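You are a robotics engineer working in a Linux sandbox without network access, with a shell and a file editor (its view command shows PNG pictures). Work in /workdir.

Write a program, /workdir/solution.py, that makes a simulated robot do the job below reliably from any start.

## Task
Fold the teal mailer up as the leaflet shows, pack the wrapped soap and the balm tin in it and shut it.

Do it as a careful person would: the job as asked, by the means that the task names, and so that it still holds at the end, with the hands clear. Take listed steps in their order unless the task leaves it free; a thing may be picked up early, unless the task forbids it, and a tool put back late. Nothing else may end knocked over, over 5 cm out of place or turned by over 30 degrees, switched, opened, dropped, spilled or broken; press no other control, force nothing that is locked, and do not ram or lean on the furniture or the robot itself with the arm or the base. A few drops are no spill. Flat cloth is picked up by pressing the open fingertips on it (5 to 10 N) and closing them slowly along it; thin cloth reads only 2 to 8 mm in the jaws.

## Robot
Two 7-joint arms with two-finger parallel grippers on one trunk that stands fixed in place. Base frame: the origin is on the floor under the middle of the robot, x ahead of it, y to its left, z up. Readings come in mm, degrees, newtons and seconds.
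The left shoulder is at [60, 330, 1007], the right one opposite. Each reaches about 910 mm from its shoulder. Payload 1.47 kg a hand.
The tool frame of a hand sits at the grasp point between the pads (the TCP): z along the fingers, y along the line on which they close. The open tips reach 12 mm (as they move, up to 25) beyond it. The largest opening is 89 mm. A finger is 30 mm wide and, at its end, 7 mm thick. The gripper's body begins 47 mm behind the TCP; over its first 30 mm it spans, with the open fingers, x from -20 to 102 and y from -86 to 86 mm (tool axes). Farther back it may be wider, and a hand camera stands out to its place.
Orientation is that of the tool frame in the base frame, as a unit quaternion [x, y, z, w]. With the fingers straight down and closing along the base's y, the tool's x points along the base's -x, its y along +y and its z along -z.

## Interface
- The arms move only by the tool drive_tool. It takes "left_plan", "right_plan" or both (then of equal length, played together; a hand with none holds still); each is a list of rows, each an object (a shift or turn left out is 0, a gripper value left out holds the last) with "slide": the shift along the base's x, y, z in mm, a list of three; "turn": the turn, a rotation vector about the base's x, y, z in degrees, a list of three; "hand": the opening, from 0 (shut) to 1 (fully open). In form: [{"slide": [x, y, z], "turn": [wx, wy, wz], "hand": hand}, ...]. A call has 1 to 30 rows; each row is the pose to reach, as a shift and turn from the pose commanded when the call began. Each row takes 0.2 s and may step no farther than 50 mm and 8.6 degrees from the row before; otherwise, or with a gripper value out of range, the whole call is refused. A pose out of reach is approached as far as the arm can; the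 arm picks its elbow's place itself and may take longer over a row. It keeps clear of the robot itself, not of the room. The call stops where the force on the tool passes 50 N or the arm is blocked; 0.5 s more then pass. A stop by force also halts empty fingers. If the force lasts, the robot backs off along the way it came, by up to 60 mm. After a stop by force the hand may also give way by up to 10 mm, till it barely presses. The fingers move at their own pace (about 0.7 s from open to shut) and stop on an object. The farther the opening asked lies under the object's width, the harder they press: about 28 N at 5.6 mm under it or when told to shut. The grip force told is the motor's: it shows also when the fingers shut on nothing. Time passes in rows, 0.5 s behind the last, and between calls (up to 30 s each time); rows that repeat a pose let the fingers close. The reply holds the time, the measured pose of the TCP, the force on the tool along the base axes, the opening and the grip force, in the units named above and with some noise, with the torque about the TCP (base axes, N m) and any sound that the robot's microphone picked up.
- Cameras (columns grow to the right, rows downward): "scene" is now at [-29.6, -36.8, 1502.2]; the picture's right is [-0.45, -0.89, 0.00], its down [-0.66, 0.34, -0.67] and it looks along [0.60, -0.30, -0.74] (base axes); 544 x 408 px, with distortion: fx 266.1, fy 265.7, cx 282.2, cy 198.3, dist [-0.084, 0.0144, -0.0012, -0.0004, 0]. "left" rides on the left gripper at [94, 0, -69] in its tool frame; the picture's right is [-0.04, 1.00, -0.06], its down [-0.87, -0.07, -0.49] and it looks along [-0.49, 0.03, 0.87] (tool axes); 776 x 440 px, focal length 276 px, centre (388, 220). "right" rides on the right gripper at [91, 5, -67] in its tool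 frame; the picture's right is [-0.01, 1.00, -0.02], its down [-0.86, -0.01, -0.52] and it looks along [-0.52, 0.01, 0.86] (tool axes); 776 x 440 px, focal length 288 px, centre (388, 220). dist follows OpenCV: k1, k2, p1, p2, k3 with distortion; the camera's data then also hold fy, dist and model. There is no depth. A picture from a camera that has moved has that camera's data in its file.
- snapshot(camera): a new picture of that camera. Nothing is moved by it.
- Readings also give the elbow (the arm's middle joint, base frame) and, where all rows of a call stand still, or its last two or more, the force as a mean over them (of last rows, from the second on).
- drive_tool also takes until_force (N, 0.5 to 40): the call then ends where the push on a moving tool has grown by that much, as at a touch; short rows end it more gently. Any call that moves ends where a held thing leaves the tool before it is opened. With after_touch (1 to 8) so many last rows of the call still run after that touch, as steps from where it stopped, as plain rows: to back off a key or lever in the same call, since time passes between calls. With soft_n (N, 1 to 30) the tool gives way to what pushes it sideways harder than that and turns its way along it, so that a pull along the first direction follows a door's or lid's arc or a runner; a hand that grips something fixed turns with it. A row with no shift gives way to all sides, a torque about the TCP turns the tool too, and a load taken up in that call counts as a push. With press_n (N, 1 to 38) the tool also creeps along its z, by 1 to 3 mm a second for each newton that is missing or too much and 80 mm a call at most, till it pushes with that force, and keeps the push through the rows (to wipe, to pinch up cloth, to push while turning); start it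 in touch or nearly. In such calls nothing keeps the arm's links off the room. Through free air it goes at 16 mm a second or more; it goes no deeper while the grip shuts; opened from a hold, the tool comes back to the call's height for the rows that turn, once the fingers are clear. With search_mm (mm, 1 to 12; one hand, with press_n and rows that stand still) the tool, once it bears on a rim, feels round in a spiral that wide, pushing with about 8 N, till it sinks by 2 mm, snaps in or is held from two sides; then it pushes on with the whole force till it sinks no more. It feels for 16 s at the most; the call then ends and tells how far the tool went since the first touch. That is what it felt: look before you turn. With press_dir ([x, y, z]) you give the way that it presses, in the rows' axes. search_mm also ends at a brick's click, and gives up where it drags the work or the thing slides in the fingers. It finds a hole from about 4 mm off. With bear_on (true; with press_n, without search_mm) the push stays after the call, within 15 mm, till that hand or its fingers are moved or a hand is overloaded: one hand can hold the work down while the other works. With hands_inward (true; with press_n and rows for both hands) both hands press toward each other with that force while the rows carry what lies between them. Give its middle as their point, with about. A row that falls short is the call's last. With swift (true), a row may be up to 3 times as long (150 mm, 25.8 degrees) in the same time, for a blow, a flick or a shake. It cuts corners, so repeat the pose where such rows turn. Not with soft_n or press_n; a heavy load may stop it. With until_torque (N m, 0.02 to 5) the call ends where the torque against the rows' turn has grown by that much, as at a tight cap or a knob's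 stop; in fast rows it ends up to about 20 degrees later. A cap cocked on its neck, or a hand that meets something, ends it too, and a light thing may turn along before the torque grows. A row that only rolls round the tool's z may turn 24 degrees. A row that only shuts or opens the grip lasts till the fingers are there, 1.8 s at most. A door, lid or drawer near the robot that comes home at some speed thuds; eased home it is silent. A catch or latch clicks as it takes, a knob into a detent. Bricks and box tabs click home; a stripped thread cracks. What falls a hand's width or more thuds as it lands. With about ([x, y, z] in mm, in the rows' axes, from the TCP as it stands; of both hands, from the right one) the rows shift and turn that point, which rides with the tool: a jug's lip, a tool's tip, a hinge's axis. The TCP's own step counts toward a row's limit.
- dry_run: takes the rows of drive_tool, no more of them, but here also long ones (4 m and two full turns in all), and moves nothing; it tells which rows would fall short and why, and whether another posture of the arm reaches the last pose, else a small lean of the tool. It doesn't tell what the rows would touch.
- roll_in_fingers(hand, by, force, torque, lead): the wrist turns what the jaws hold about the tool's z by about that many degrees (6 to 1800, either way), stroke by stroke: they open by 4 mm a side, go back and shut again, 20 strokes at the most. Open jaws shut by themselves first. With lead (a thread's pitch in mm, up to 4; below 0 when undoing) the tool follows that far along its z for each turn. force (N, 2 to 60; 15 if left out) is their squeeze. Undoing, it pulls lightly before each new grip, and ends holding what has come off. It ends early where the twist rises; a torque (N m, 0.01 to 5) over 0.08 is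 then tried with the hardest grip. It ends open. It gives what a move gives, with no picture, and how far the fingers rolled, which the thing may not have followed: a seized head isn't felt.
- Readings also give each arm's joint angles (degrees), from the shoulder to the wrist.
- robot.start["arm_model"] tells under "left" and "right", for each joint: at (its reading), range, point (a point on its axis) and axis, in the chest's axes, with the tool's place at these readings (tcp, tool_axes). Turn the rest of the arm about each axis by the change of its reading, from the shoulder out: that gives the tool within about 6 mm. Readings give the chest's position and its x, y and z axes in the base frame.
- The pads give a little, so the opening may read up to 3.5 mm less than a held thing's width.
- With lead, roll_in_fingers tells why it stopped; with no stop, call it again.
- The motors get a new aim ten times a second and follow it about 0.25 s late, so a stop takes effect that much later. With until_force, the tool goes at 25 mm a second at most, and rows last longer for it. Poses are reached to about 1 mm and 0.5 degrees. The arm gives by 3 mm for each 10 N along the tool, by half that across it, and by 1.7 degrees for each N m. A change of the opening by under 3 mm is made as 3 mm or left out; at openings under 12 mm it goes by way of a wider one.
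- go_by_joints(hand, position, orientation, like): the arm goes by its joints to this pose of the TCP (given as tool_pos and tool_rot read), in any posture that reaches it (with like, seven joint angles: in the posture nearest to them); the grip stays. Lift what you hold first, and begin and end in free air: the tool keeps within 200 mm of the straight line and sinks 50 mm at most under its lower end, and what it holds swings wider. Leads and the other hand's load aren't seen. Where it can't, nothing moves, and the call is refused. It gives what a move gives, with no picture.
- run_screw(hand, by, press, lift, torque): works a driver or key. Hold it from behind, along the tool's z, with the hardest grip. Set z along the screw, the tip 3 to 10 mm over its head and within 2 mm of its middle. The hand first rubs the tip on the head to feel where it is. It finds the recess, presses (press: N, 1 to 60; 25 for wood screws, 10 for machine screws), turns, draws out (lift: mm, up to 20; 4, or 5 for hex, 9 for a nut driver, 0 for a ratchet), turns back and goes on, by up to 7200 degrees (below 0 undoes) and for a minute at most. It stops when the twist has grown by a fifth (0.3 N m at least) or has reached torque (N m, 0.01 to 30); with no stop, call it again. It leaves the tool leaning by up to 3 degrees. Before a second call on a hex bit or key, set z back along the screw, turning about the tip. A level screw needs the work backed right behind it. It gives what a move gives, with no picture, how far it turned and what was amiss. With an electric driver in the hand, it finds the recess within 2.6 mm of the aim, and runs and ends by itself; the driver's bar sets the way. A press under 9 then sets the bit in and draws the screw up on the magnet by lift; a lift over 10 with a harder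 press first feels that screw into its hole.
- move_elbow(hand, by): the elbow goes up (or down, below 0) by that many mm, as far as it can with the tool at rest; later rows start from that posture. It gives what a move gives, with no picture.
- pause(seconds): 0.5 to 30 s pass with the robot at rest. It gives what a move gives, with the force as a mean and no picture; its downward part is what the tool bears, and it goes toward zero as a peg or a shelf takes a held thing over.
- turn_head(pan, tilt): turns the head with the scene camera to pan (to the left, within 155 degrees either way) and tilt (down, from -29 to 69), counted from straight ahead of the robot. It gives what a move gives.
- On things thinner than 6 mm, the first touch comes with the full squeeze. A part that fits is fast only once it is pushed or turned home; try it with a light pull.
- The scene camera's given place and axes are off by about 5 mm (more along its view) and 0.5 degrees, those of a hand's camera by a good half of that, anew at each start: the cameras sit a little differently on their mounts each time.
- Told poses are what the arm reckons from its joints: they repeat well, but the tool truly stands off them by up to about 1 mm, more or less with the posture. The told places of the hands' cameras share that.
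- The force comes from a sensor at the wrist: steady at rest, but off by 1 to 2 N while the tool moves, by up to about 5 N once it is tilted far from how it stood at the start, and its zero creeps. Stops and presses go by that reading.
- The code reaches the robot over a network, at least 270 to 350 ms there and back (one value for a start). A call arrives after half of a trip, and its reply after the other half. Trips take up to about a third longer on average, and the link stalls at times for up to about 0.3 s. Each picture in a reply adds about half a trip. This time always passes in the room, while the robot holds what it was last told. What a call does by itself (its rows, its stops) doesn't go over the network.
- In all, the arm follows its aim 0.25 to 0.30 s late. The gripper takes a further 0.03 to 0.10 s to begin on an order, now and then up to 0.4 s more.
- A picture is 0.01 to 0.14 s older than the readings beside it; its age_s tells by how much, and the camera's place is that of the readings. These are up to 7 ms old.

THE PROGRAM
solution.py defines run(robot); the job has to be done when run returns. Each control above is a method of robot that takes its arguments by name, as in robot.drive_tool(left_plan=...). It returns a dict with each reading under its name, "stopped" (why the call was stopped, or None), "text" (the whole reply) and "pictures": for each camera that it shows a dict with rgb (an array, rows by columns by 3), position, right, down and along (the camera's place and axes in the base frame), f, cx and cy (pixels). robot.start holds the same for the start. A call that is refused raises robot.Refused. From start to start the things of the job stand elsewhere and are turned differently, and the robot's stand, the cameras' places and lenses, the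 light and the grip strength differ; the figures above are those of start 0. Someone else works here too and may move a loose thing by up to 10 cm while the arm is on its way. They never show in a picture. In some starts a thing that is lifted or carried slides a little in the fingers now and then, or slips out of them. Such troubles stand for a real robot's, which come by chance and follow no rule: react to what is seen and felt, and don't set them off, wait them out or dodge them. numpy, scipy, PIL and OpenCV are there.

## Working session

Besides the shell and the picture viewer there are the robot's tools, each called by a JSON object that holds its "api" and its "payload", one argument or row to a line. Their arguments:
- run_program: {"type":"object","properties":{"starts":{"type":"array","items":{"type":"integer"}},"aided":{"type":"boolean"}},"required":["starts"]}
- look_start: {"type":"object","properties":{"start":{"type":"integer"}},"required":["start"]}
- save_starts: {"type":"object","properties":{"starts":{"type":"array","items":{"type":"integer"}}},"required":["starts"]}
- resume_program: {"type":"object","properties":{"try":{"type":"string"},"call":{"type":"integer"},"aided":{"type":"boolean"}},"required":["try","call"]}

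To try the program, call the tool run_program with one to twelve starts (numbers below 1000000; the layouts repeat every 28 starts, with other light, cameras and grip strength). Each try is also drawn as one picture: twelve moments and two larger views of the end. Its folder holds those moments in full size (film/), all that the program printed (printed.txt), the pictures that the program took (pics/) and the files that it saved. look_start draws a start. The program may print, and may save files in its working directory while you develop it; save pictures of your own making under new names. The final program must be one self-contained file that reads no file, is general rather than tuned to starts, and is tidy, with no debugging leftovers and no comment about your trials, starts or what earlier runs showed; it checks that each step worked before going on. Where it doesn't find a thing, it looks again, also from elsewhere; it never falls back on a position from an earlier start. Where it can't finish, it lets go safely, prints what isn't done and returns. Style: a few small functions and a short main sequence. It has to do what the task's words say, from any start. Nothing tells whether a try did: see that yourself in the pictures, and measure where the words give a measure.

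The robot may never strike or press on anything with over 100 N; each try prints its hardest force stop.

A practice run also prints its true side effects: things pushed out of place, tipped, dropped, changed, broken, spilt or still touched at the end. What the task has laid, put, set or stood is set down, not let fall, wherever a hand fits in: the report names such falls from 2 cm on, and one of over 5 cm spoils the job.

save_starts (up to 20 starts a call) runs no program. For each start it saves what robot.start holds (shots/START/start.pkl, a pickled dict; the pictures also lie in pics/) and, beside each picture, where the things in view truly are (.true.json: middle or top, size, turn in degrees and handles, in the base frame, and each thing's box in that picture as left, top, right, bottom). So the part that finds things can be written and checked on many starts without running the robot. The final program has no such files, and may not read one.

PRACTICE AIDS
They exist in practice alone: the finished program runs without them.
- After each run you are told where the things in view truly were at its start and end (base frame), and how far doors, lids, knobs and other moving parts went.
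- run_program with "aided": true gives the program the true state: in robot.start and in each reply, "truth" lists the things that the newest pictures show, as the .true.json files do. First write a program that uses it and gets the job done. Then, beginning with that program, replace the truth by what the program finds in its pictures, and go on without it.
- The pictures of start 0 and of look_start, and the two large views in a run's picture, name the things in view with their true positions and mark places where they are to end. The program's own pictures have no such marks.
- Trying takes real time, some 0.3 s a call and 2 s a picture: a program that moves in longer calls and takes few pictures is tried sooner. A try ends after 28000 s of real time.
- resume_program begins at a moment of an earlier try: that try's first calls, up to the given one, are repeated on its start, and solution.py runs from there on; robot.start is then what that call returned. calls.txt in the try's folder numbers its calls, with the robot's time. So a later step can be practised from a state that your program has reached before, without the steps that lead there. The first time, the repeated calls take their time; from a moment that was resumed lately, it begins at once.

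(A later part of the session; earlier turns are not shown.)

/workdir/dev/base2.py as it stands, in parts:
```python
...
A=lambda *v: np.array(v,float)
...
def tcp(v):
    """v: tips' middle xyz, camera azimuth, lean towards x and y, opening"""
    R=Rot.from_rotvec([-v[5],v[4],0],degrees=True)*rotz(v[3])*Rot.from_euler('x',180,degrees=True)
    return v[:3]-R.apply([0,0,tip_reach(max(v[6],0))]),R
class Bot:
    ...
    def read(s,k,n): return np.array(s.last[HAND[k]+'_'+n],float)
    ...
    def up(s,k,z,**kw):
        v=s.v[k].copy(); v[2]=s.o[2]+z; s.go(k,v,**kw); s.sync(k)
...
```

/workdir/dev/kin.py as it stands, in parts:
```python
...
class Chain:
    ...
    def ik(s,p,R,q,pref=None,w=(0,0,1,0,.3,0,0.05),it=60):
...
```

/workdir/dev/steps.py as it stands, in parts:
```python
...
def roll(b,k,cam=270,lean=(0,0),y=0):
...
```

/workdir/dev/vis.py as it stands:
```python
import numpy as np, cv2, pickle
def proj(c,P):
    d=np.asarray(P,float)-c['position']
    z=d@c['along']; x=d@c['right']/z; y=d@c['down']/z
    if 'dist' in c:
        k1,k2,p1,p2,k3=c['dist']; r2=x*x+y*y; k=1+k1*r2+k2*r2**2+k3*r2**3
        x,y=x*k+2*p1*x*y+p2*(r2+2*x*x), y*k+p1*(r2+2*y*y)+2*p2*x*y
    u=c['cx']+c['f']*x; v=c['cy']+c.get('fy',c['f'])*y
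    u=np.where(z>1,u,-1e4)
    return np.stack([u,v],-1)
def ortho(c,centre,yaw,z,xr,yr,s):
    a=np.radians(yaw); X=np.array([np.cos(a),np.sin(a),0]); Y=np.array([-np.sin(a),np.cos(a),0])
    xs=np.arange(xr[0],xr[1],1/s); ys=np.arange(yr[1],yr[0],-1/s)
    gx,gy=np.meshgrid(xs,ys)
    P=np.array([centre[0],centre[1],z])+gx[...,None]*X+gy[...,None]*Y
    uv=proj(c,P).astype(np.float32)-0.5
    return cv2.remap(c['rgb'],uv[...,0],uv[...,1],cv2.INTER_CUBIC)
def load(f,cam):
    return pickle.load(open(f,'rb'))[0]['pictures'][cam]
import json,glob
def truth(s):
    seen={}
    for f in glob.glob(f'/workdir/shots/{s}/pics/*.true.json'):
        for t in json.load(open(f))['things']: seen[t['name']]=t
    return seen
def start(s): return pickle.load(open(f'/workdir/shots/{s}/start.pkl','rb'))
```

View /tmp/a.png

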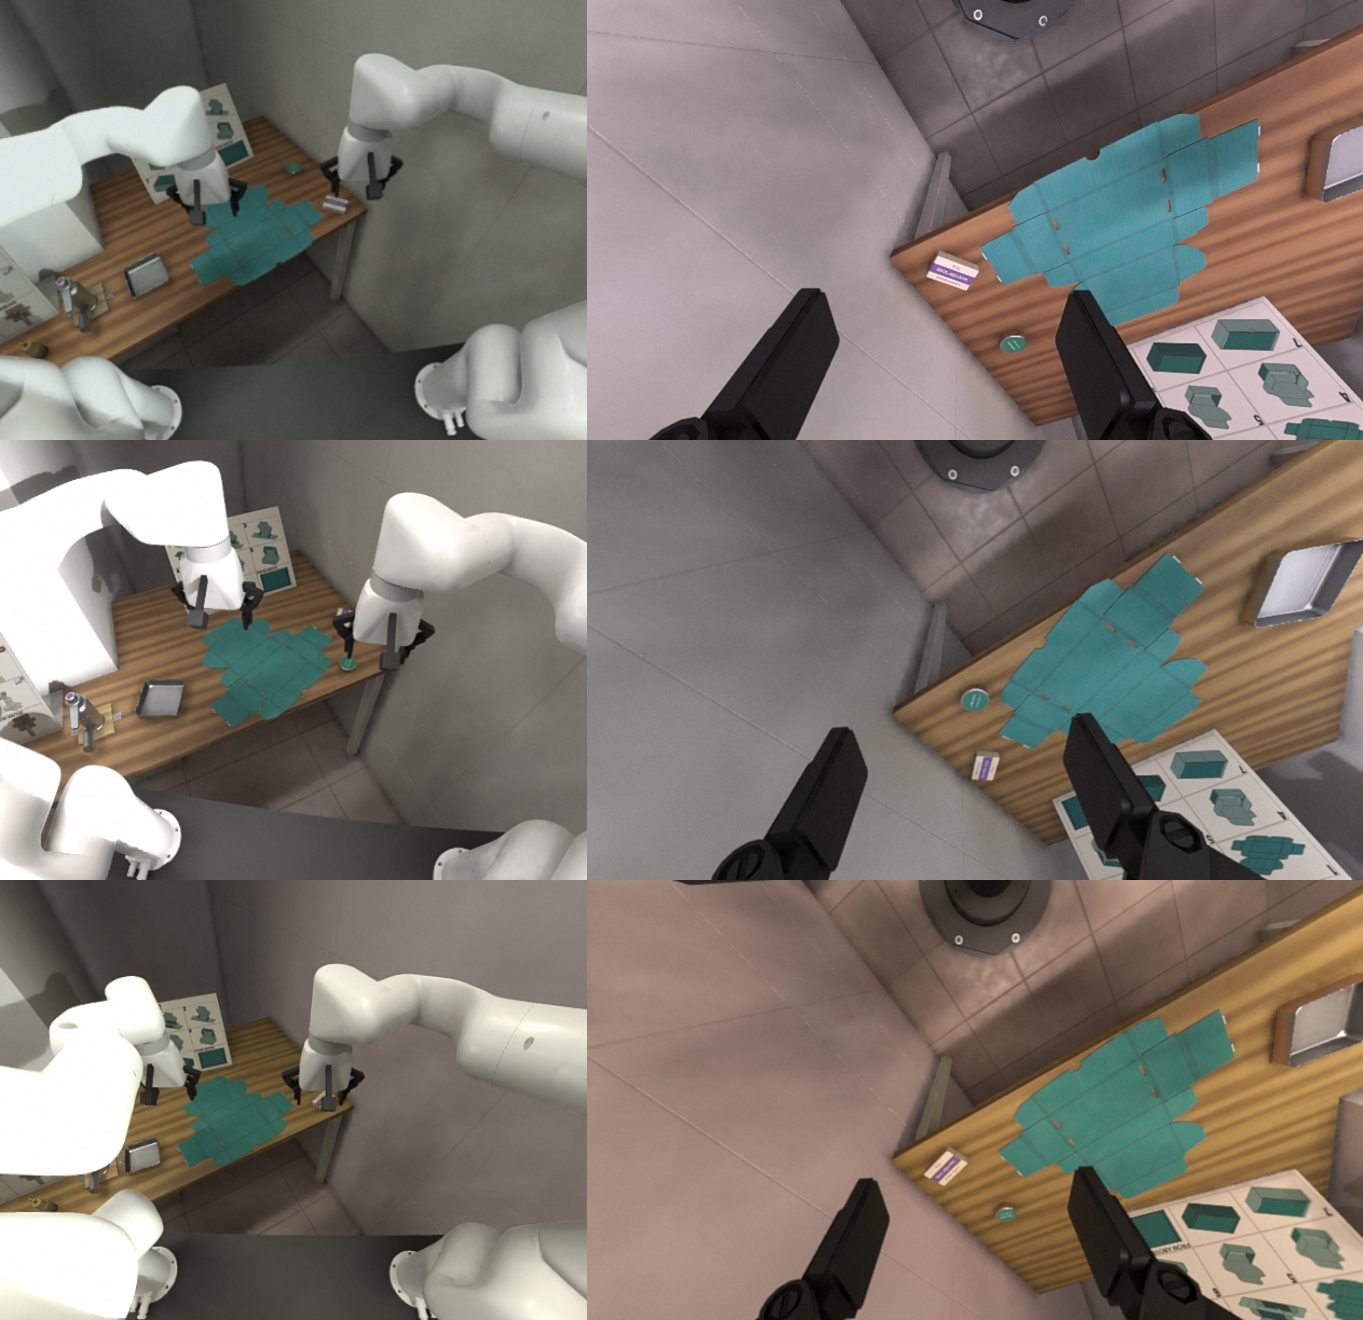

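```bash
cd /workdir && for n in 013 016 017 ; do echo "== $n"; sed -n '/^def run/,$p' runs/${n}_*/solution.py | grep -i -B3 -A1 "drag\|turned"; grep -i -B1 "drag\|turned" runs/${n}_*/printed.txt | cut -c1-190 | head -14; done; cat /tmp/k1.py | head -40
```

```text
== 013
    b.move(right=b.P((50,-125,30),RR,pad))
    b.bear('left',6)
    z=b.tip('left')[2]
    b.move(left=b.P((-75,40,z),RL,op),step=5,press_n=6,press_dir=[0,0,-1],tag='drag')
    b.bear('left',25); fr()
18.4 bear l[-55.0, 0.5, 9.2] F[-1.8, -1.1, 6.3] o89  M[456.0, -230.0, 736.0] -91.0 t0
21.1 drag l[-73.1, 37.8, 9.1] F[2.2, -1.6, 5.9] o89  M[481.0, -217.0, 736.0] -92.0 t0
== 016
    b.move(right=b.P((50,-135,50),RR,pad,hand=0))
    b.bear('left',6)
    z=b.tip('left')[2]
    b.move(left=b.P((-55,-25,z),RL,op),step=2,press_n=6,press_dir=[0,0,-1],tag='drag')
    b.fr()
18.7 bear l[-55.0, 0.6, 9.2] F[-1.1, -0.0, 6.1] o89  M[456.0, -230.0, 736.0] -91.0 t0
22.3 drag l[-54.4, -21.9, 8.7] F[0.7, 3.1, 4.9] o90  M[441.0, -230.0, 736.0] -90.0 t0
== 017
    b.move(right=b.P((50,0,-5),RR,op),step=1,until_force=3,tag='touch')
    b.bear('right',6)
    z=b.tip('right')[2]
    b.move(right=b.P((40,-25,z),RR,op),step=2,press_n=6,press_dir=[0,0,-1],tag='drag')
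    b.bear('right',20); b.fr()
16.8 bear r[50.0, 0.4, 3.0] F[0.0, -1.9, 5.4] o89  M[455.0, -230.0, 736.0] -91.0 t0
20.6 drag r[40.7, -21.4, 2.8] F[1.7, 1.4, 6.3] o89  M[443.0, -222.0, 736.0] -92.0 t0
import sys; sys.path.insert(0,'/workdir/dev')
from vis import *
exec(open('/workdir/dev/kin.py').read()); exec(open('/workdir/dev/base2.py').read())
st=start(16); ch={k:Chain(st,h) for k,h in HAND.items()}
print(ch[1].lim.tolist())
class F: pass
def sim(k,o,yaw,poses):
    f=F(); f.o=A(*o,740); f.yaw=yaw
    vs=[Bot.W(f,k,*p) for p in poses]; v=vs[0]
    p,R=tcp(v); az=np.degrees(np.arctan2(p[1]+330*k,p[0]-60))
    q,e=ch[k].ik(p,R,[k*az,10,0,110,0,60,-k*(v[3]-az)]); out=[]
    for a,c in zip([vs[0]]+vs,vs):
        for t in np.linspace(0,1,8): q,e=ch[k].ik(*tcp(a+(c-a)*t),q,w=np.zeros(7),it=6)
        P=ch[k].fk(q)[2]
        out.append(f'{q.round().astype(int).tolist()} e{e:.0f} el{P[3].round().astype(int).tolist()} wr{P[5].round().astype(int).tolist()}')
    return out
if __name__=='__main__':
  for o,yaw in (((480,-189),-112),((530,-120),-105),((540,-200),-110),((560,0),-90)):
    for k in (1,-1):
        r=sim(k,o,yaw,[((82,56.5-66*sn(a)-33*cs(a),60+66*cs(a)-33*sn(a)),270,(0,-a),0) for a in (4,25,35,45)])
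        print(o,yaw,k); print('\n'.join('   '+x for x in r))
```

```bash
cd /workdir && cat > dev/f1_card.py <<'E'
"""Folds the teal mailer, packs the soap and the balm tin in it and shuts it.

Lengths are in mm, angles in degrees. The mailer's own frame has its origin on the table under the
middle of the floor panel, X along the long side, Y towards the lid and z up. A side, or the hand
that works on it, is RIGHT (+1) or LEFT (-1); moves are written for the right one and mirrored.
"""
import re

import cv2
import numpy as np
from scipy.spatial.transform import Rotation

RIGHT, LEFT = 1, -1
HAND = {RIGHT: 'right', LEFT: 'left'}


class Failed(Exception):
    """A step could not be done."""


def cos(angle):
    return np.cos(np.radians(angle))


def sin(angle):
    return np.sin(np.radians(angle))


def heading(vector):
    return np.degrees(np.arctan2(vector[1], vector[0]))


def wrapped(angle, near=0, period=360):
    return near + (angle - near + period / 2) % period - period / 2


def turn(x, y, z):
    """The matrix of a rotation vector."""
    return cv2.Rodrigues(np.radians([x, y, z]))[0]


def unit(vectors):
    return vectors / (np.linalg.norm(vectors, axis=-1, keepdims=True) + 1e-9)


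# ---------------------------------------------------------------- the card

THICK = 3.0
HALF_LENGTH, HALF_WIDTH, WALL, LID, TUCK = 93.0, 56.5, 58.8, 108.7, 53.0


def mirrored(half):
    return half + [(-x, y) for x, y in half[::-1]]


def die_cut():
    """For each panel: its parent, the way out from its crease, the crease's place and its outline."""
    panels = {
        'floor': (None, (0, 1), 0, mirrored([(93, -56.5), (93, 56.5)])),
        'front': ('floor', (0, -1), 56.5, mirrored([(4, -104.5), (9, -108.5), (11, -114.7), (90, -114.7), (90, -56.5)])),
        'back': ('floor', (0, 1), 56.5, mirrored([(90, 56.5), (90, 115.3)])),
        'lid': ('back', (0, 1), 115.3, mirrored([(82, 115.3), (82, 224)])),
        'tuck': ('lid', (0, 1), 224, mirrored([(77, 224), (77, 257), (74.3, 267), (67, 274.3), (57, 277)])),
    }
    for side in HAND:
        for name, parent, crease, outline in [
            ('front ear', 'front', 90, [(90, -60), (141.5, -60), (141.5, -97), (116, -111.5), (90, -112)]),
            ('back ear', 'back', 90, [(90, 60), (141.5, 60), (141.5, 97), (116, 111.5), (90, 112)]),
            ('outer', 'floor', 93, [(93, -57.5), (151.5, -57.5), (151.5, 57.5), (93, 57.5)]),
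            ('top', ('outer', side), 151.5, [(151.5, -55), (158.5, -55), (158.5, 55), (151.5, 55)]),
            ('inner', ('top', side), 158.5, [(158.5, -53), (215, -50), (215, 50), (158.5, 53)]),
            ('wing', 'lid', 82, [(82, 118), (89, 118.7), (99, 123), (111, 133), (121, 146), (132, 164), (132, 200), (82, 216)]),
        ]:
            panels[name, side] = (parent, (side, 0), crease, [(side * x, y) for x, y in outline])
    return panels


PANELS = die_cut()


def panel_chart():
    """A picture of the flat card, two cells to the mm, that holds the number of each panel."""
    chart = np.full((1200, 1200), 255, np.uint8)
    for number, (*_, outline) in enumerate(PANELS.values()):
        cv2.fillPoly(chart, [np.round((np.array(outline) + 300) * 2).astype(np.int32)], number)
    return chart


CHART = panel_chart()


def panel_at(points):
    cells = np.clip((points[..., :2] + 300) * 2 + 0.5, 0, 1199).astype(int)
    return CHART[cells[..., 1], cells[..., 0]]


def rim_samples(spacing=4):
    """Points along the outlines of the panels: the panel, the place, and the way out of the panel."""
    numbers, points, outward = [], [], []
    for number, (*_, outline) in enumerate(PANELS.values()):
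        corners = np.c_[outline, np.zeros(len(outline))]
        for a, b in zip(corners, np.roll(corners, -1, 0)):
            out = unit(np.cross(b - a, (0, 0, 1)))
            out *= -1 if panel_at((a + b) / 2 + 1.5 * out) == number else 1
            count = max(1, round(np.linalg.norm(b - a) / spacing))
            numbers += [number] * count
            points += [a + (b - a) * (i + 0.5) / count for i in range(count)]
            outward += [out] * count
    return np.array(numbers), np.array(points), np.array(outward)


def face_samples(spacing=16):
    """Points spread over the faces of the panels: the panel and the place."""
    line = np.arange(-280, 281, spacing)
    points = np.stack(np.meshgrid(line, line, [THICK / 2]), -1).reshape(-1, 3)
    points = points[panel_at(points) < len(PANELS)]
    return panel_at(points), points


RIM, FACE = rim_samples(), face_samples()


def panel_frames(state):
    """The turns and shifts that take each panel from the flat card to its place in the room."""
    frames = {None: (turn(0, 0, state['yaw']), np.array([state['x'], state['y'], state['z']]))}
    for name, (parent, (out_x, out_y), crease, _) in PANELS.items():
        angle = state.get(name, 0)
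        fold = turn(angle * out_y, -angle * out_x, 0)
        hinge = np.array([out_x * crease, out_y * crease, THICK / 2])
        rotation, shift = frames[parent]
        frames[name] = rotation @ fold, shift + rotation @ (hinge - fold @ hinge)
    return [np.array([frames[name][part] for name in PANELS]) for part in (0, 1)]


def placed(frames, numbers, points):
    return np.einsum('nij,nj->ni', frames[0][numbers], points) + frames[1][numbers]
E
cat > dev/f2_sight.py <<'E'


# ---------------------------------------------------------------- seeing the mailer

class View:
    """One picture, sorted into teal card and table top, with the data of its camera."""

    def __init__(self, camera, picture):
        self.camera, self.picture = camera, picture
        self.rgb = cv2.GaussianBlur(picture['rgb'].astype(np.float32), (0, 0), 0.8) + 4
        red, green, blue = cv2.split(self.rgb)
        self.hue = np.log(np.dstack([green / red, blue / red]))
        teal = (self.hue[..., 0] > 0.3) & (green > 22)
        wood = (self.hue[..., 0] < 0.05) & (self.hue[..., 1] < -0.22) & (red > 35)
        self.wood_hue = np.median(self.hue[wood], 0) if wood.any() else np.zeros(2, np.float32)
        tealness = green - red * np.exp(self.wood_hue[0])
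        self.layers = np.dstack([teal, wood, tealness]).astype(np.float32)

    def frame(self, state):
        """The turn and shift from the room to the camera, corrected for how it sits on its mount."""
        error = [state[self.camera, i] for i in range(6)]
        rotation = turn(*error[3:]) @ np.array([self.picture[axis] for axis in ('right', 'down', 'along')])
        return rotation, error[:3] - rotation @ self.picture['position']

    def panels(self, state):
        """The frames of the panels as the camera has them."""
        rotation, shift = self.frame(state)
        turns, shifts = panel_frames(state)
        return rotation @ turns, shifts @ rotation.T + shift

    def sample(self, image, points):
        """What an image of this view holds at a table of points given in the camera's frame."""
        depth = np.maximum(points[..., 2], 1e-3)
        x, y = np.clip(points[..., 0] / depth, -3, 3), np.clip(points[..., 1] / depth, -3, 3)
        k1, k2, p1, p2, k3 = self.picture.get('dist', [0] * 5)
        r2 = np.minimum(x * x + y * y, 2.5)
        gain = 1 + r2 * (k1 + r2 * (k2 + r2 * k3))
        column = (x * gain + 2 * p1 * x * y + p2 * (r2 + 2 * x * x)) * self.picture['f']
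        row = (y * gain + 2 * p2 * x * y + p1 * (r2 + 2 * y * y)) * self.picture.get('fy', self.picture['f'])
        return cv2.remap(image, np.float32(column + self.picture['cx'] - 0.5),
                         np.float32(row + self.picture['cy'] - 0.5), cv2.INTER_LINEAR)

    def at(self, image, state, points):
        """The same for points given in the room's frame."""
        rotation, shift = self.frame(state)
        return self.sample(image, points @ rotation.T + shift)


def near_faces(frames):
    """The camera's place in each panel's frame, and the height of the face that it sees."""
    eyes = -np.einsum('nji,nj->ni', *frames)
    return eyes, THICK * (eyes[:, 2] > THICK / 2)


def hits_card(frames, rays):
    """Which of these rays from the camera meet the card."""
    hit = np.zeros(len(rays), bool)
    for number, (rotation, eye, face) in enumerate(zip(frames[0], *near_faces(frames))):
        ways = rays @ rotation
        reach = (face - eye[2]) / (ways[:, 2] + 1e-9)
        hit |= (reach > 0) & (panel_at(eye + reach[:, None] * ways) == number)
    return hit


def silhouette(view, frames):
    """The rim points that the camera sees against the table, with a step of one pixel outwards."""
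    numbers, flat, outward = RIM
    flat = flat + np.outer(near_faces(frames)[1][numbers], (0, 0, 1))
    points = placed(frames, numbers, flat)
    out = placed(frames, numbers, flat + outward) - points
    across = unit(np.cross(points, np.cross(out, frames[0][numbers][:, :, 2])))
    steps = across * (np.sign((across * out).sum(1)) * points[:, 2] / view.picture['f'])[:, None]
    keep = points[:, 2] > 25
    for beyond in (1, 4):
        keep &= ~hits_card(frames, points + beyond * unit(steps))
    return numbers[keep], flat[keep], points[keep], steps[keep]


def match_rim(view, state, reach):
    """Pairs points of the expected silhouette with the teal-to-wood edge found within reach (mm)."""
    numbers, flat, points, steps = silhouette(view, view.panels(state))
    if not len(points):
        return numbers, flat, points, steps
    strides = steps * np.maximum(1, reach / 10 / np.linalg.norm(steps, axis=1))[:, None]
    offsets = np.arange(-13, 14)
    teal, wood, tealness = cv2.split(view.sample(view.layers, points[:, None] + offsets[:, None] * strides[:, None]))
    fall = tealness[:, :-2] - tealness[:, 2:]
    distance = np.abs(offsets[3:-3]) * np.linalg.norm(strides, axis=1)[:, None]
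    near = (distance <= reach) | (np.abs(offsets[3:-3]) <= 2)
    score = fall[:, 2:-2] * (teal[:, :-6] > 0.5) * (wood[:, 6:] > 0.5) * near / (1 + distance / reach)
    rows, best = np.arange(len(points)), score.argmax(1)
    weights = np.maximum(np.stack([fall[rows, best + i] for i in range(5)], 1), 1e-6) ** 2
    edges = points + (offsets[best + 3] + weights @ np.arange(-2, 3) / weights.sum(1))[:, None] * strides
    found = score[rows, best] > 0
    return numbers[found], flat[found], edges[found], steps[found]


class Mailer:
    """What is known of the mailer's place and folds and of the cameras' errors, as a Kalman filter."""

    def __init__(self):
        doubts = {'x': 100, 'y': 100, 'z': 15, 'yaw': 30, **{name: 0.01 for name in PANELS if name != 'floor'}}
        for camera, size in (('scene', 1), ('left', 0.6), ('right', 0.6)):
            doubts.update({(camera, i): size * (5 if i < 3 else 0.5) for i in range(6)})
        self.names = list(doubts)
        self.state = dict.fromkeys(self.names, 0.0)
        self.state['z'] = 740.0
        self.spread = np.diag(np.square(list(doubts.values())))

    def __getitem__(self, name):
        return self.state[name]

    @property
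    def origin(self):
        return np.array([self['x'], self['y'], self['z']])

    def doubt(self, name):
        index = self.names.index(name)
        return np.sqrt(self.spread[index, index])

    def expect(self, name, value, doubt):
        """Replaces what is known of one quantity."""
        index = self.names.index(name)
        self.state[name] = value
        self.spread[index, :] = self.spread[:, index] = 0
        self.spread[index, index] = doubt ** 2

    def measure(self, name, value, doubt):
        """Takes in a direct measurement of one quantity."""
        index = self.names.index(name)
        gain = self.spread[index] / (self.spread[index, index] + doubt ** 2)
        self.state = dict(zip(self.names, list(self.state.values()) + gain * (value - self[name])))
        self.spread = self.spread - np.outer(gain, self.spread[index])

    def misses(self, view, pairs, state):
        """How far the rim lies from the edges found for it, in units of their noise."""
        numbers, flat, edges, steps = pairs
        points = placed(view.panels(state), numbers, flat)
        across = unit(steps - unit(edges) * (steps * unit(edges)).sum(1)[:, None])
        return (points * across).sum(1) / np.hypot(0.5, 0.4 * np.linalg.norm(steps, axis=1))

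    def fit(self, views, reaches=(24, 24, 12, 12, 6, 6, 3, 3, 3)):
        """Fits the model's silhouette to the views; returns the number of rim points that match."""
        prior, information = np.array(list(self.state.values())), np.linalg.inv(self.spread)
        free = [index for index, name in enumerate(self.names) if self.doubt(name) > 0.02]
        for reach in reaches:
            values = np.array(list(self.state.values()))
            normal, pull, matched = information.copy(), information @ (prior - values), 0
            for view in views:
                pairs = match_rim(view, self.state, reach)
                misses = self.misses(view, pairs, self.state)
                slopes = np.zeros((len(misses), len(values)))
                for index in free:
                    nudged = {**self.state, self.names[index]: values[index] + 0.01}
                    slopes[:, index] = (self.misses(view, pairs, nudged) - misses) / 0.01
                weights = 0.15 / (1 + (misses / (0.6 * reach)) ** 2) ** 2
                normal += slopes.T @ (weights[:, None] * slopes)
                pull -= slopes.T @ (weights * misses)
                matched += (np.abs(misses) < 2.5).sum()
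            self.state = dict(zip(self.names, values + np.linalg.solve(normal, pull)))
        self.spread = np.linalg.inv(normal)
        return matched

    def cover(self, views, state, shifts=((0, 0, 0),)):
        """For each shift of the model, the shares of its faces that are seen as teal and as table."""
        points = placed(panel_frames(state), *FACE) + np.array(shifts)[:, None]
        return np.mean([view.at(view.layers, state, points).mean(1)[:, :2] for view in views], 0).T

    def search(self, views, yaws):
        """Tries the model all over the table and leaves it where it covers most teal."""
        spots = np.stack(np.meshgrid(np.arange(200, 900, 16), np.arange(-700, 500, 16), [self['z']]), -1)[:, :, 0]
        seen = sum(view.at(view.layers, self.state, spots) for view in views)
        shifts = spots[seen[..., 0] > seen[..., 1]] - self.origin
        if not len(shifts):
            return
        covers = np.array([self.cover(views, {**self.state, 'yaw': yaw}, shifts) for yaw in yaws])
        yaw, spot = np.unravel_index(np.argmax(covers[:, 0] - 2 * covers[:, 1]), covers[:, 0].shape)
        for name, value in zip(('x', 'y', 'yaw'), (*(self.origin + shifts[spot])[:2], yaws[yaw])):
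            self.expect(name, value, 20)
E
cat > dev/off.py <<'E'
import sys,time,json,glob,pickle
for f in ('f1_card','f2_sight'): exec(compile(open(f'/workdir/dev/{f}.py').read(),f,'exec'))
def truth(s):
    seen={}
    for f in glob.glob(f'/workdir/shots/{s}/pics/*.true.json'):
        for t in json.load(open(f))['things']: seen[t['name']]=t
    return seen
def start(s): return pickle.load(open(f'/workdir/shots/{s}/start.pkl','rb'))
def pic(f):
    d=json.load(open(f[:-4]+'.json')); d['rgb']=cv2.imread(f)[...,::-1].copy(); return View(f[:-4].split('_')[-1],d)
E
cat > /tmp/t1.py <<'E'
exec(open('/workdir/dev/off.py').read())
for s in range(28):
    d=start(s); t=truth(s)['teal mailer']; t0=time.time()
    V=[View(n,p) for n,p in d['pictures'].items()]
    m=Mailer(); m.search(V,np.arange(-270,90,12)); t1=time.time(); n=m.fit(V)
    e=lambda:np.round([m['x']-t['centre'][0],m['y']-t['centre'][1],m['z']-t['foot_top_z'][0],wrapped(m['yaw']-t['yaw'])],1).tolist()
    a=e(); m.measure('z',t['foot_top_z'][0],.3)
    print(s,n,a,e(),[round(m.doubt(k),1) for k in 'xy'],np.round(m.cover(V,m.state).ravel(),3),f'{t1-t0:.1f} {time.time()-t1:.1f}')
E
python3 /tmp/t1.py
```

```text
0 1118 [-0.8, -0.3, 0.5, 0.3] [-0.9, -0.3, 0.0, 0.3] [np.float64(2.0), np.float64(2.3)] [0.907 0.002] 1.7 0.4
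1 1071 [-3.4, 1.5, 5.4, -0.4] [-3.8, 1.6, 0.1, -0.5] [np.float64(2.1), np.float64(2.3)] [0.894 0.007] 1.4 0.4
2 1155 [0.3, -1.9, 0.2, -0.6] [0.3, -1.9, 0.0, -0.6] [np.float64(2.0), np.float64(2.2)] [0.936 0.   ] 1.5 0.4
3 858 [-5.3, -1.2, 4.8, -0.1] [-5.5, -1.1, 0.1, -0.1] [np.float64(2.1), np.float64(2.2)] [0.934 0.004] 1.5 0.4
4 1116 [-2.5, 0.6, 0.8, 0.2] [-2.5, 0.6, 0.0, 0.2] [np.float64(2.0), np.float64(2.2)] [0.929 0.011] 1.7 0.4
5 1108 [-1.7, -0.4, 1.9, -0.3] [-1.8, -0.4, 0.0, -0.3] [np.float64(2.1), np.float64(2.2)] [0.953 0.001] 1.6 0.4
6 934 [0.2, -1.3, 2.4, 0.6] [0.1, -1.2, 0.0, 0.6] [np.float64(2.1), np.float64(2.2)] [0.945 0.001] 1.8 0.4
7 1076 [3.6, 3.3, -1.8, -0.4] [3.7, 3.2, -0.0, -0.4] [np.float64(2.1), np.float64(2.2)] [0.955 0.   ] 1.7 0.4
8 1052 [0.0, 0.2, 0.1, 0.3] [0.0, 0.2, 0.0, 0.3] [np.float64(2.0), np.float64(2.2)] [0.948 0.001] 1.6 0.4
9 1089 [-1.7, -1.8, 0.7, 0.0] [-1.8, -1.8, 0.0, 0.0] [np.float64(2.1), np.float64(2.2)] [0.953 0.002] 1.7 0.4
10 1050 [-0.5, -3.0, 3.6, -0.1] [-0.8, -3.1, 0.1, -0.1] [np.float64(2.1), np.float64(2.3)] [0.931 0.016] 1.4 0.4
11 989 [2.6, -1.7, -0.0, -0.1] [2.6, -1.7, -0.0, -0.1] [np.float64(2.1), np.float64(2.1)] [0.906 0.003] 1.7 0.4
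12 1139 [-6.3, -0.1, 2.9, 0.2] [-6.5, -0.1, 0.1, 0.2] [np.float64(2.1), np.float64(2.2)] [0.976 0.   ] 1.6 0.4
13 1064 [-2.9, 1.3, 3.1, -0.5] [-3.1, 1.3, 0.1, -0.5] [np.float64(2.1), np.float64(2.1)] [0.952 0.003] 1.7 0.4
14 1157 [-3.3, -0.5, 5.2, -0.0] [-3.5, -0.3, 0.1, -0.0] [np.float64(2.0), np.float64(2.2)] [0.981 0.002] 1.5 0.4
15 1086 [-2.8, -0.7, 1.8, -0.3] [-2.9, -0.7, 0.0, -0.3] [np.float64(2.1), np.float64(2.1)] [0.932 0.001] 2.0 0.4
16 1159 [-1.7, -3.0, 6.4, -0.3] [-2.0, -2.9, 0.1, -0.3] [np.float64(2.0), np.float64(2.1)] [0.959 0.009] 1.5 0.4
17 1149 [-0.2, -0.5, 3.6, -0.4] [-0.4, -0.5, 0.1, -0.4] [np.float64(2.0), np.float64(2.1)] [0.977 0.   ] 1.8 0.4
18 1095 [-1.6, -1.5, 0.5, 0.0] [-1.6, -1.5, 0.0, 0.0] [np.float64(2.1), np.float64(2.2)] [0.942 0.001] 1.4 0.4
19 1073 [0.4, -1.0, -1.9, -0.2] [0.5, -1.1, -0.0, -0.2] [np.float64(2.1), np.float64(2.2)] [0.957 0.007] 1.5 0.4
20 1086 [-2.8, 1.9, 1.6, 0.3] [-2.9, 1.9, 0.0, 0.3] [np.float64(2.1), np.float64(2.2)] [0.972 0.002] 1.6 0.4
21 1117 [-2.2, -1.5, 2.2, -0.3] [-2.4, -1.5, 0.0, -0.3] [np.float64(2.1), np.float64(2.3)] [0.966 0.   ] 1.5 0.4
22 1136 [-1.3, 0.9, 2.2, 0.4] [-1.5, 1.0, 0.0, 0.4] [np.float64(2.1), np.float64(2.2)] [0.949 0.   ] 2.1 0.5
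23 1074 [0.2, -0.3, 2.3, 0.3] [0.1, -0.3, 0.0, 0.3] [np.float64(2.1), np.float64(2.1)] [0.966 0.005] 1.9 0.5
24 1036 [-0.7, -1.0, 0.1, -0.3] [-0.7, -1.0, 0.0, -0.3] [np.float64(2.1), np.float64(2.3)] [0.913 0.   ] 1.7 0.5
25 1021 [-0.1, -0.8, -2.3, -0.6] [0.1, -0.8, -0.0, -0.6] [np.float64(2.1), np.float64(2.1)] [0.908 0.001] 2.0 0.5
26 1009 [-1.9, -0.3, 1.2, -0.2] [-2.0, -0.3, 0.0, -0.2] [np.float64(2.1), np.float64(2.1)] [0.945 0.002] 2.0 0.5
27 1139 [-1.2, -3.0, 0.2, 0.1] [-1.2, -3.0, 0.0, 0.1] [np.float64(2.1), np.float64(2.2)] [0.971 0.006] 1.5 0.5
```

```bash
cd /workdir && cat > /tmp/t2.py <<'E'
exec(open('/workdir/dev/off.py').read())
ims=[];M={}
for s in range(28):
    d=start(s); t=truth(s)['teal mailer']
    V=[View(n,p) for n,p in d['pictures'].items()]
    m=Mailer(); 
    for n,v in zip(('x','y','yaw'),(*t['centre'][:2],t['yaw'])): m.expect(n,float(v),20)
    m.fit(V); M[s]=m
    g=np.stack(np.meshgrid(np.arange(1000,150,-4),np.arange(700,-800,-4),[m['z']],indexing='ij'),-1)[:,:,0]
    loc=(g-m.origin)@turn(0,0,m['yaw']); card=(panel_at(loc)<255).astype(np.uint8)
    ring=cv2.dilate(card,np.ones((21,21)))>cv2.dilate(card,np.ones((7,7)))
    W=[]
    for v in V:
        hue=v.at(v.hue,m.state,g); red=v.at(v.rgb,m.state,g)[...,0]; w=(v.at(v.layers,m.state,g)[...,1]>.5)&ring
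        hue=cv2.GaussianBlur(hue,(0,0),1)
        h0=np.median(hue[w],0); r0=np.median(red[w])
        W.append((np.linalg.norm(hue-h0,axis=-1)<0.33*np.linalg.norm(h0))&(red>.55*r0))
    im=np.dstack(W).astype(np.uint8)*255; im[card>0]=(90,90,0)
    cv2.putText(im,str(s),(5,20),0,.7,(0,255,255),2); ims.append(im)
pickle.dump({s:(m.state,m.spread) for s,m in M.items()},open('/tmp/M.pkl','wb'))
cv2.imwrite('/tmp/a.png',np.vstack([np.hstack(ims[i:i+4]) for i in range(0,28,4)]))
E
python3 /tmp/t2.py
```

```text
(no output)
```

View /tmp/a.png

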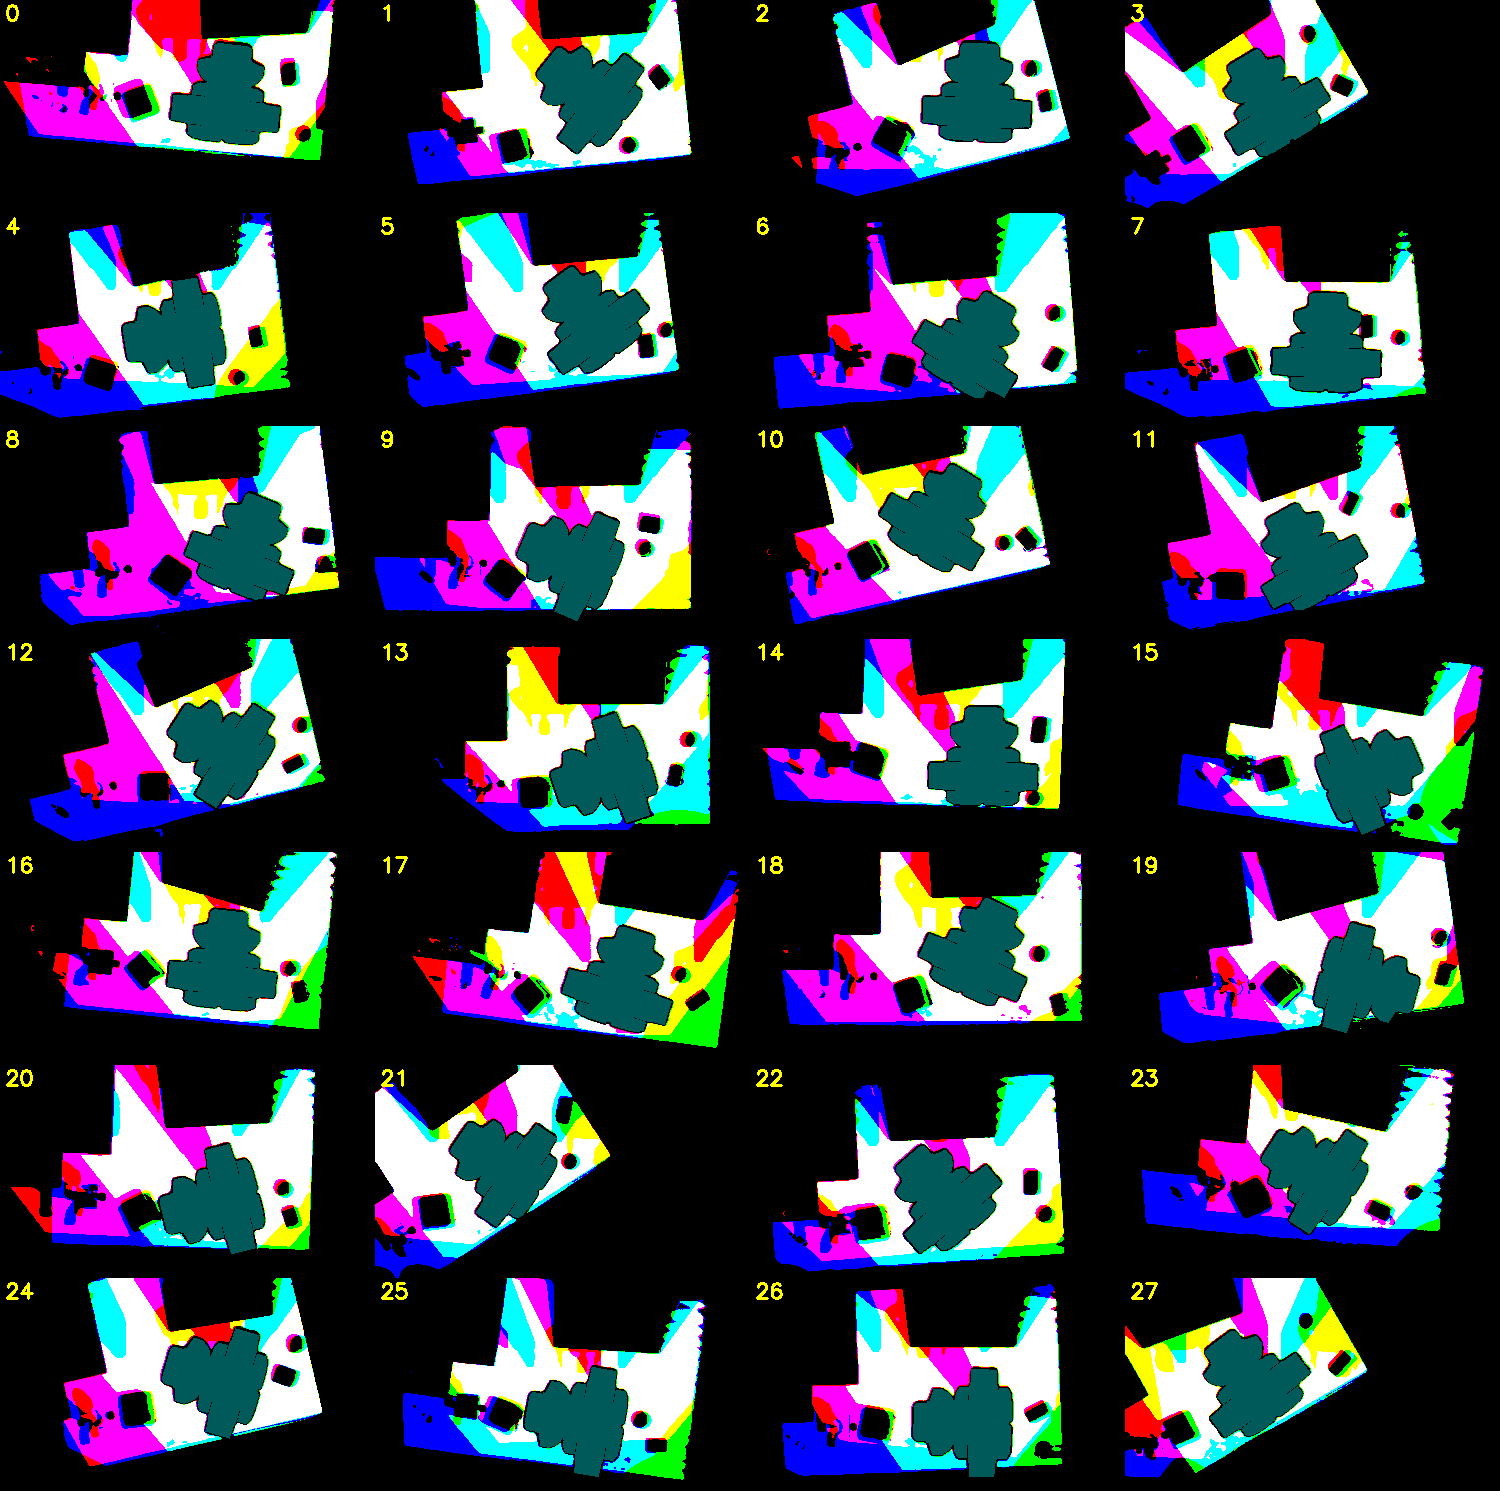

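```bash
cd /workdir
cat > /tmp/k2.py <<'E'
import sys; sys.path.insert(0,'/workdir/dev')
from vis import *
exec(open('/workdir/dev/kin.py').read()); exec(open('/workdir/dev/base2.py').read())
st=start(16); ch={k:Chain(st,h) for k,h in HAND.items()}
class F: pass
KEY={'hf':(1,(35,0,3),90,(22,12)),'fp':(-1,(22,-137,0),270),'h1':(-1,(35,25,3),270,(15,-15)),'h2':(-1,(185,0,3),270,(15,-15)),'bp':(1,(104,232,0),75),'b45':(1,(104,180,103),75,(6,0)),
'tk':(1,(15,50,232),270),'ti':(1,(0,-10,170),0),'ps':(1,(-35,4,10),270,(7,-9)),'pt':(1,(40,4,10),270,(-15,-9))}
for k,n in((1,'R'),(-1,'L')):
    h=0 if k>0 else 50
    KEY.update({n+'be':(k,(136,90,28+h),-15,(28,-26)),n+'be2':(k,(75,29,28+h),-15,(28,-26)),n+'fe':(k,(160,-90,28+h),0,(15,0)),n+'sd':(k,(245,0,40),255),n+'sd2':(k,(75,0,150),255),n+'ro':(k,(185,-10,125),270),n+'ro2':(k,(82,-10,9),270,(0,-6)),n+'wg':(k,(120,92,103),250,(15,-8)),n+'dr':(k,(97,33,143),-8,(4,0))})
for y in (-280,-210,-140,-70,0,70,140):
  for x in (400,440,480,520,560,600,640):
    f=F(); f.o=A(x,y,738); f.yaw=-90+(np.degrees(np.arctan2(y+330,x-60))+np.degrees(np.arctan2(y-330,x-60)))/2; out=[]
    for n,(k,*a) in KEY.items():
        v=Bot.W(f,k,*a); p,R=tcp(v); az=np.degrees(np.arctan2(p[1]+330*k,p[0]-60))
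        q,e=ch[k].ik(p,R,[k*az,10,0,110,0,60,np.clip(-k*(v[3]-az),-170,170)],it=30)
        if e>1 or q[3]<40: out.append(f'{n}:far{q[3]:.0f}')
        elif abs(q[6])>170: out.append(f'{n}:q7/{q[2]:.0f}')
        elif abs(q[5])<10: out.append(f'{n}:s{q[5]:.0f}')
        elif q[3]>168: out.append(f'{n}:near{q[3]:.0f}')
    print(x,y,round(f.yaw),*out)
E
python3 /tmp/k2.py
```

```text
400 -280 -116 h2:q7/16 ps:s7 Rbe2:near177 Rfe:far179 Rsd:far165 Rro:far162 Rro2:near169 Rwg:far153 Lbe2:s4
440 -280 -115 h2:q7/15 ps:s9 Rfe:near175 Rsd:q7/-2 Rro:far155 Rwg:far145 Lbe2:s8
480 -280 -114 h2:q7/14 Rro:far148 Rwg:q7/1 Lsd2:far32 Lwg:far34 Ldr:far28
520 -280 -113 h2:q7/14 Rro:far140 Rwg:q7/3 Lsd2:far28 Lwg:far28 Ldr:far28
560 -280 -112 h2:far82 Rro:q7/-0 Lsd2:far28 Lro:far32 Lro2:far39 Lwg:far28 Ldr:far28
600 -280 -112 h1:far49 h2:far70 bp:far28 Rro:q7/1 Lbe:far35 Lsd:far34 Lsd2:far28 Lro:far28 Lro2:far28 Lwg:far28 Ldr:far51
640 -280 -111 h1:far28 h2:far53 bp:far28 b45:far32 Rro:q7/2 Lbe:far45 Lsd:far28 Lsd2:far28 Lro:far28 Lro2:far28 Lwg:far28 Ldr:far97
400 -210 -109 h2:s5 ps:s8 Rbe2:near176 Rfe:far179 Lbe:s6 Lbe2:s-7
440 -210 -109 h2:q7/19 Rfe:near176 Lbe:s10 Lbe2:s-2
480 -210 -108 h2:q7/17 Lbe2:s3
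520 -210 -107 h2:q7/16 Rro:q7/-1 Lbe2:s7
560 -210 -107 h2:q7/16 Rro:q7/0 Lsd2:far38 Lwg:far37 Ldr:far28
600 -210 -106 h2:far91 bp:far28 Rro:q7/1 Lsd2:far28 Lwg:far28 Ldr:far28
640 -210 -106 h2:far79 bp:far28 b45:far28 Rbe2:s7 Rro:q7/2 Lsd2:far28 Lro:far28 Lro2:far31 Lwg:far28 Ldr:far28
400 -140 -102 h1:s6 h2:s-1 Rbe2:near171 Rfe:far179 Lbe:s10
440 -140 -102 h1:s9 h2:s2 Rfe:near173 Lbe:s10
480 -140 -102 h2:q7/23 Lbe2:s-5
520 -140 -102 h2:q7/20 Lbe2:s1
560 -140 -101 h2:q7/19 Lbe2:s6
600 -140 -101 h2:q7/18 bp:far28
640 -140 -100 h2:far96 bp:far28 b45:far28 Rbe2:s-8 Lsd2:far28 Lwg:far28 Ldr:far28
400 -70 -96 h1:s-0 h2:s-6 Rfe:near176 Lbe2:s5
440 -70 -96 h1:s3 h2:s-2 Lbe2:s7
480 -70 -96 h1:s6 h2:s1 Lbe2:s7
520 -70 -96 h2:q7/27 Lbe2:s5
560 -70 -96 h2:q7/24 bp:far28 Lbe2:s3
600 -70 -95 h2:q7/22 bp:far28 b45:far30 Rbe:s9 Lbe2:s6
640 -70 -95 h2:far108 bp:far28 b45:far28 Rbe2:s-6
400 0 -90 h1:s-5 h2:far155
440 0 -90 h1:s-2 h2:far158 Lbe2:s8
480 0 -90 h1:s2 h2:s-2 Lbe2:s9
520 0 -90 h1:s6 h2:q7/36 bp:far28 Lbe2:s10
560 0 -90 h1:s10 h2:q7/30 bp:far28 Rbe:s2 Lbe2:s9
600 0 -90 h2:q7/27 bp:far28 b45:far28 Rbe:s6 Rbe2:s-9 Lbe2:s8
640 0 -90 h2:far117 bp:far28 b45:far28 tk:far28 Rbe2:s-2 Lbe2:s8
400 70 -84 h1:s-9 h2:far173 Lbe2:near171 Lfe:near174
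440 70 -84 h1:s-5 h2:far156 Lbe2:s9
480 70 -84 h1:s-2 h2:far158 bp:far28
520 70 -84 h1:s2 h2:s-0 bp:far28 b45:far36 Rbe:s-4
560 70 -84 h1:s6 h2:q7/37 bp:far28 b45:far28 tk:far38 Rbe:s4 Rbe2:s-9
600 70 -85 h2:q7/32 bp:far28 b45:far28 tk:far28 Rbe:s10 Rbe2:s-4
640 70 -85 h2:q7/28 bp:far28 b45:far28 tk:far28 ti:far38 Rbe2:s3
400 140 -78 h2:far177 bp:far33 Lbe2:near177 Lfe:near179
440 140 -78 h1:s-8 h2:far160 bp:far28 Rbe:s-9 Lbe2:near168 Lfe:near171
480 140 -78 h1:s-4 h2:far154 bp:far28 b45:far28 Rbe:s-4
520 140 -78 h1:s-0 h2:q7/52 bp:far28 b45:far28 tk:far28 Rbe:s3 Rbe2:s-8
560 140 -79 h1:s4 h2:q7/43 bp:far28 b45:far28 tk:far28 Rbe:s9 Rbe2:s-3
600 140 -79 h1:s8 h2:q7/37 bp:far28 b45:far51 tk:far28 ti:far28 Rbe2:s3
640 140 -80 hf:far28 h2:q7/32 bp:far28 b45:far97 tk:far28 ti:far28 pt:far28 Rbe2:s9 Rsd2:far28 Rwg:far28 Rdr:far28
```

```bash
cd /workdir && cat > /tmp/t3.py <<'E'
exec(open('/workdir/dev/off.py').read())
M=pickle.load(open('/tmp/M.pkl','rb')); ims=[]
for s in range(28):
    d=start(s); T=truth(s); m=Mailer(); m.state,m.spread=M[s]
    v=View('right',d['pictures']['right'])
    for n in ('wrapped soap','balm tin'):
        c=T[n]['centre']; l=np.arange(64,-64,-1.)
        g=np.stack(np.meshgrid(c[0]+l,c[1]+l,[m['z']+18],indexing='ij'),-1)[:,:,0]
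        ims.append(v.at(v.picture['rgb'],m.state,g)[...,::-1].copy())
    cv2.putText(ims[-2],str(s),(0,15),0,.5,(0,255,255),1)
ims+=[ims[0]*0]*4
cv2.imwrite('/tmp/a.png',np.vstack([np.hstack(ims[i:i+10]) for i in range(0,60,10)]))
E
python3 /tmp/t3.py
```

```text
(no output)
```

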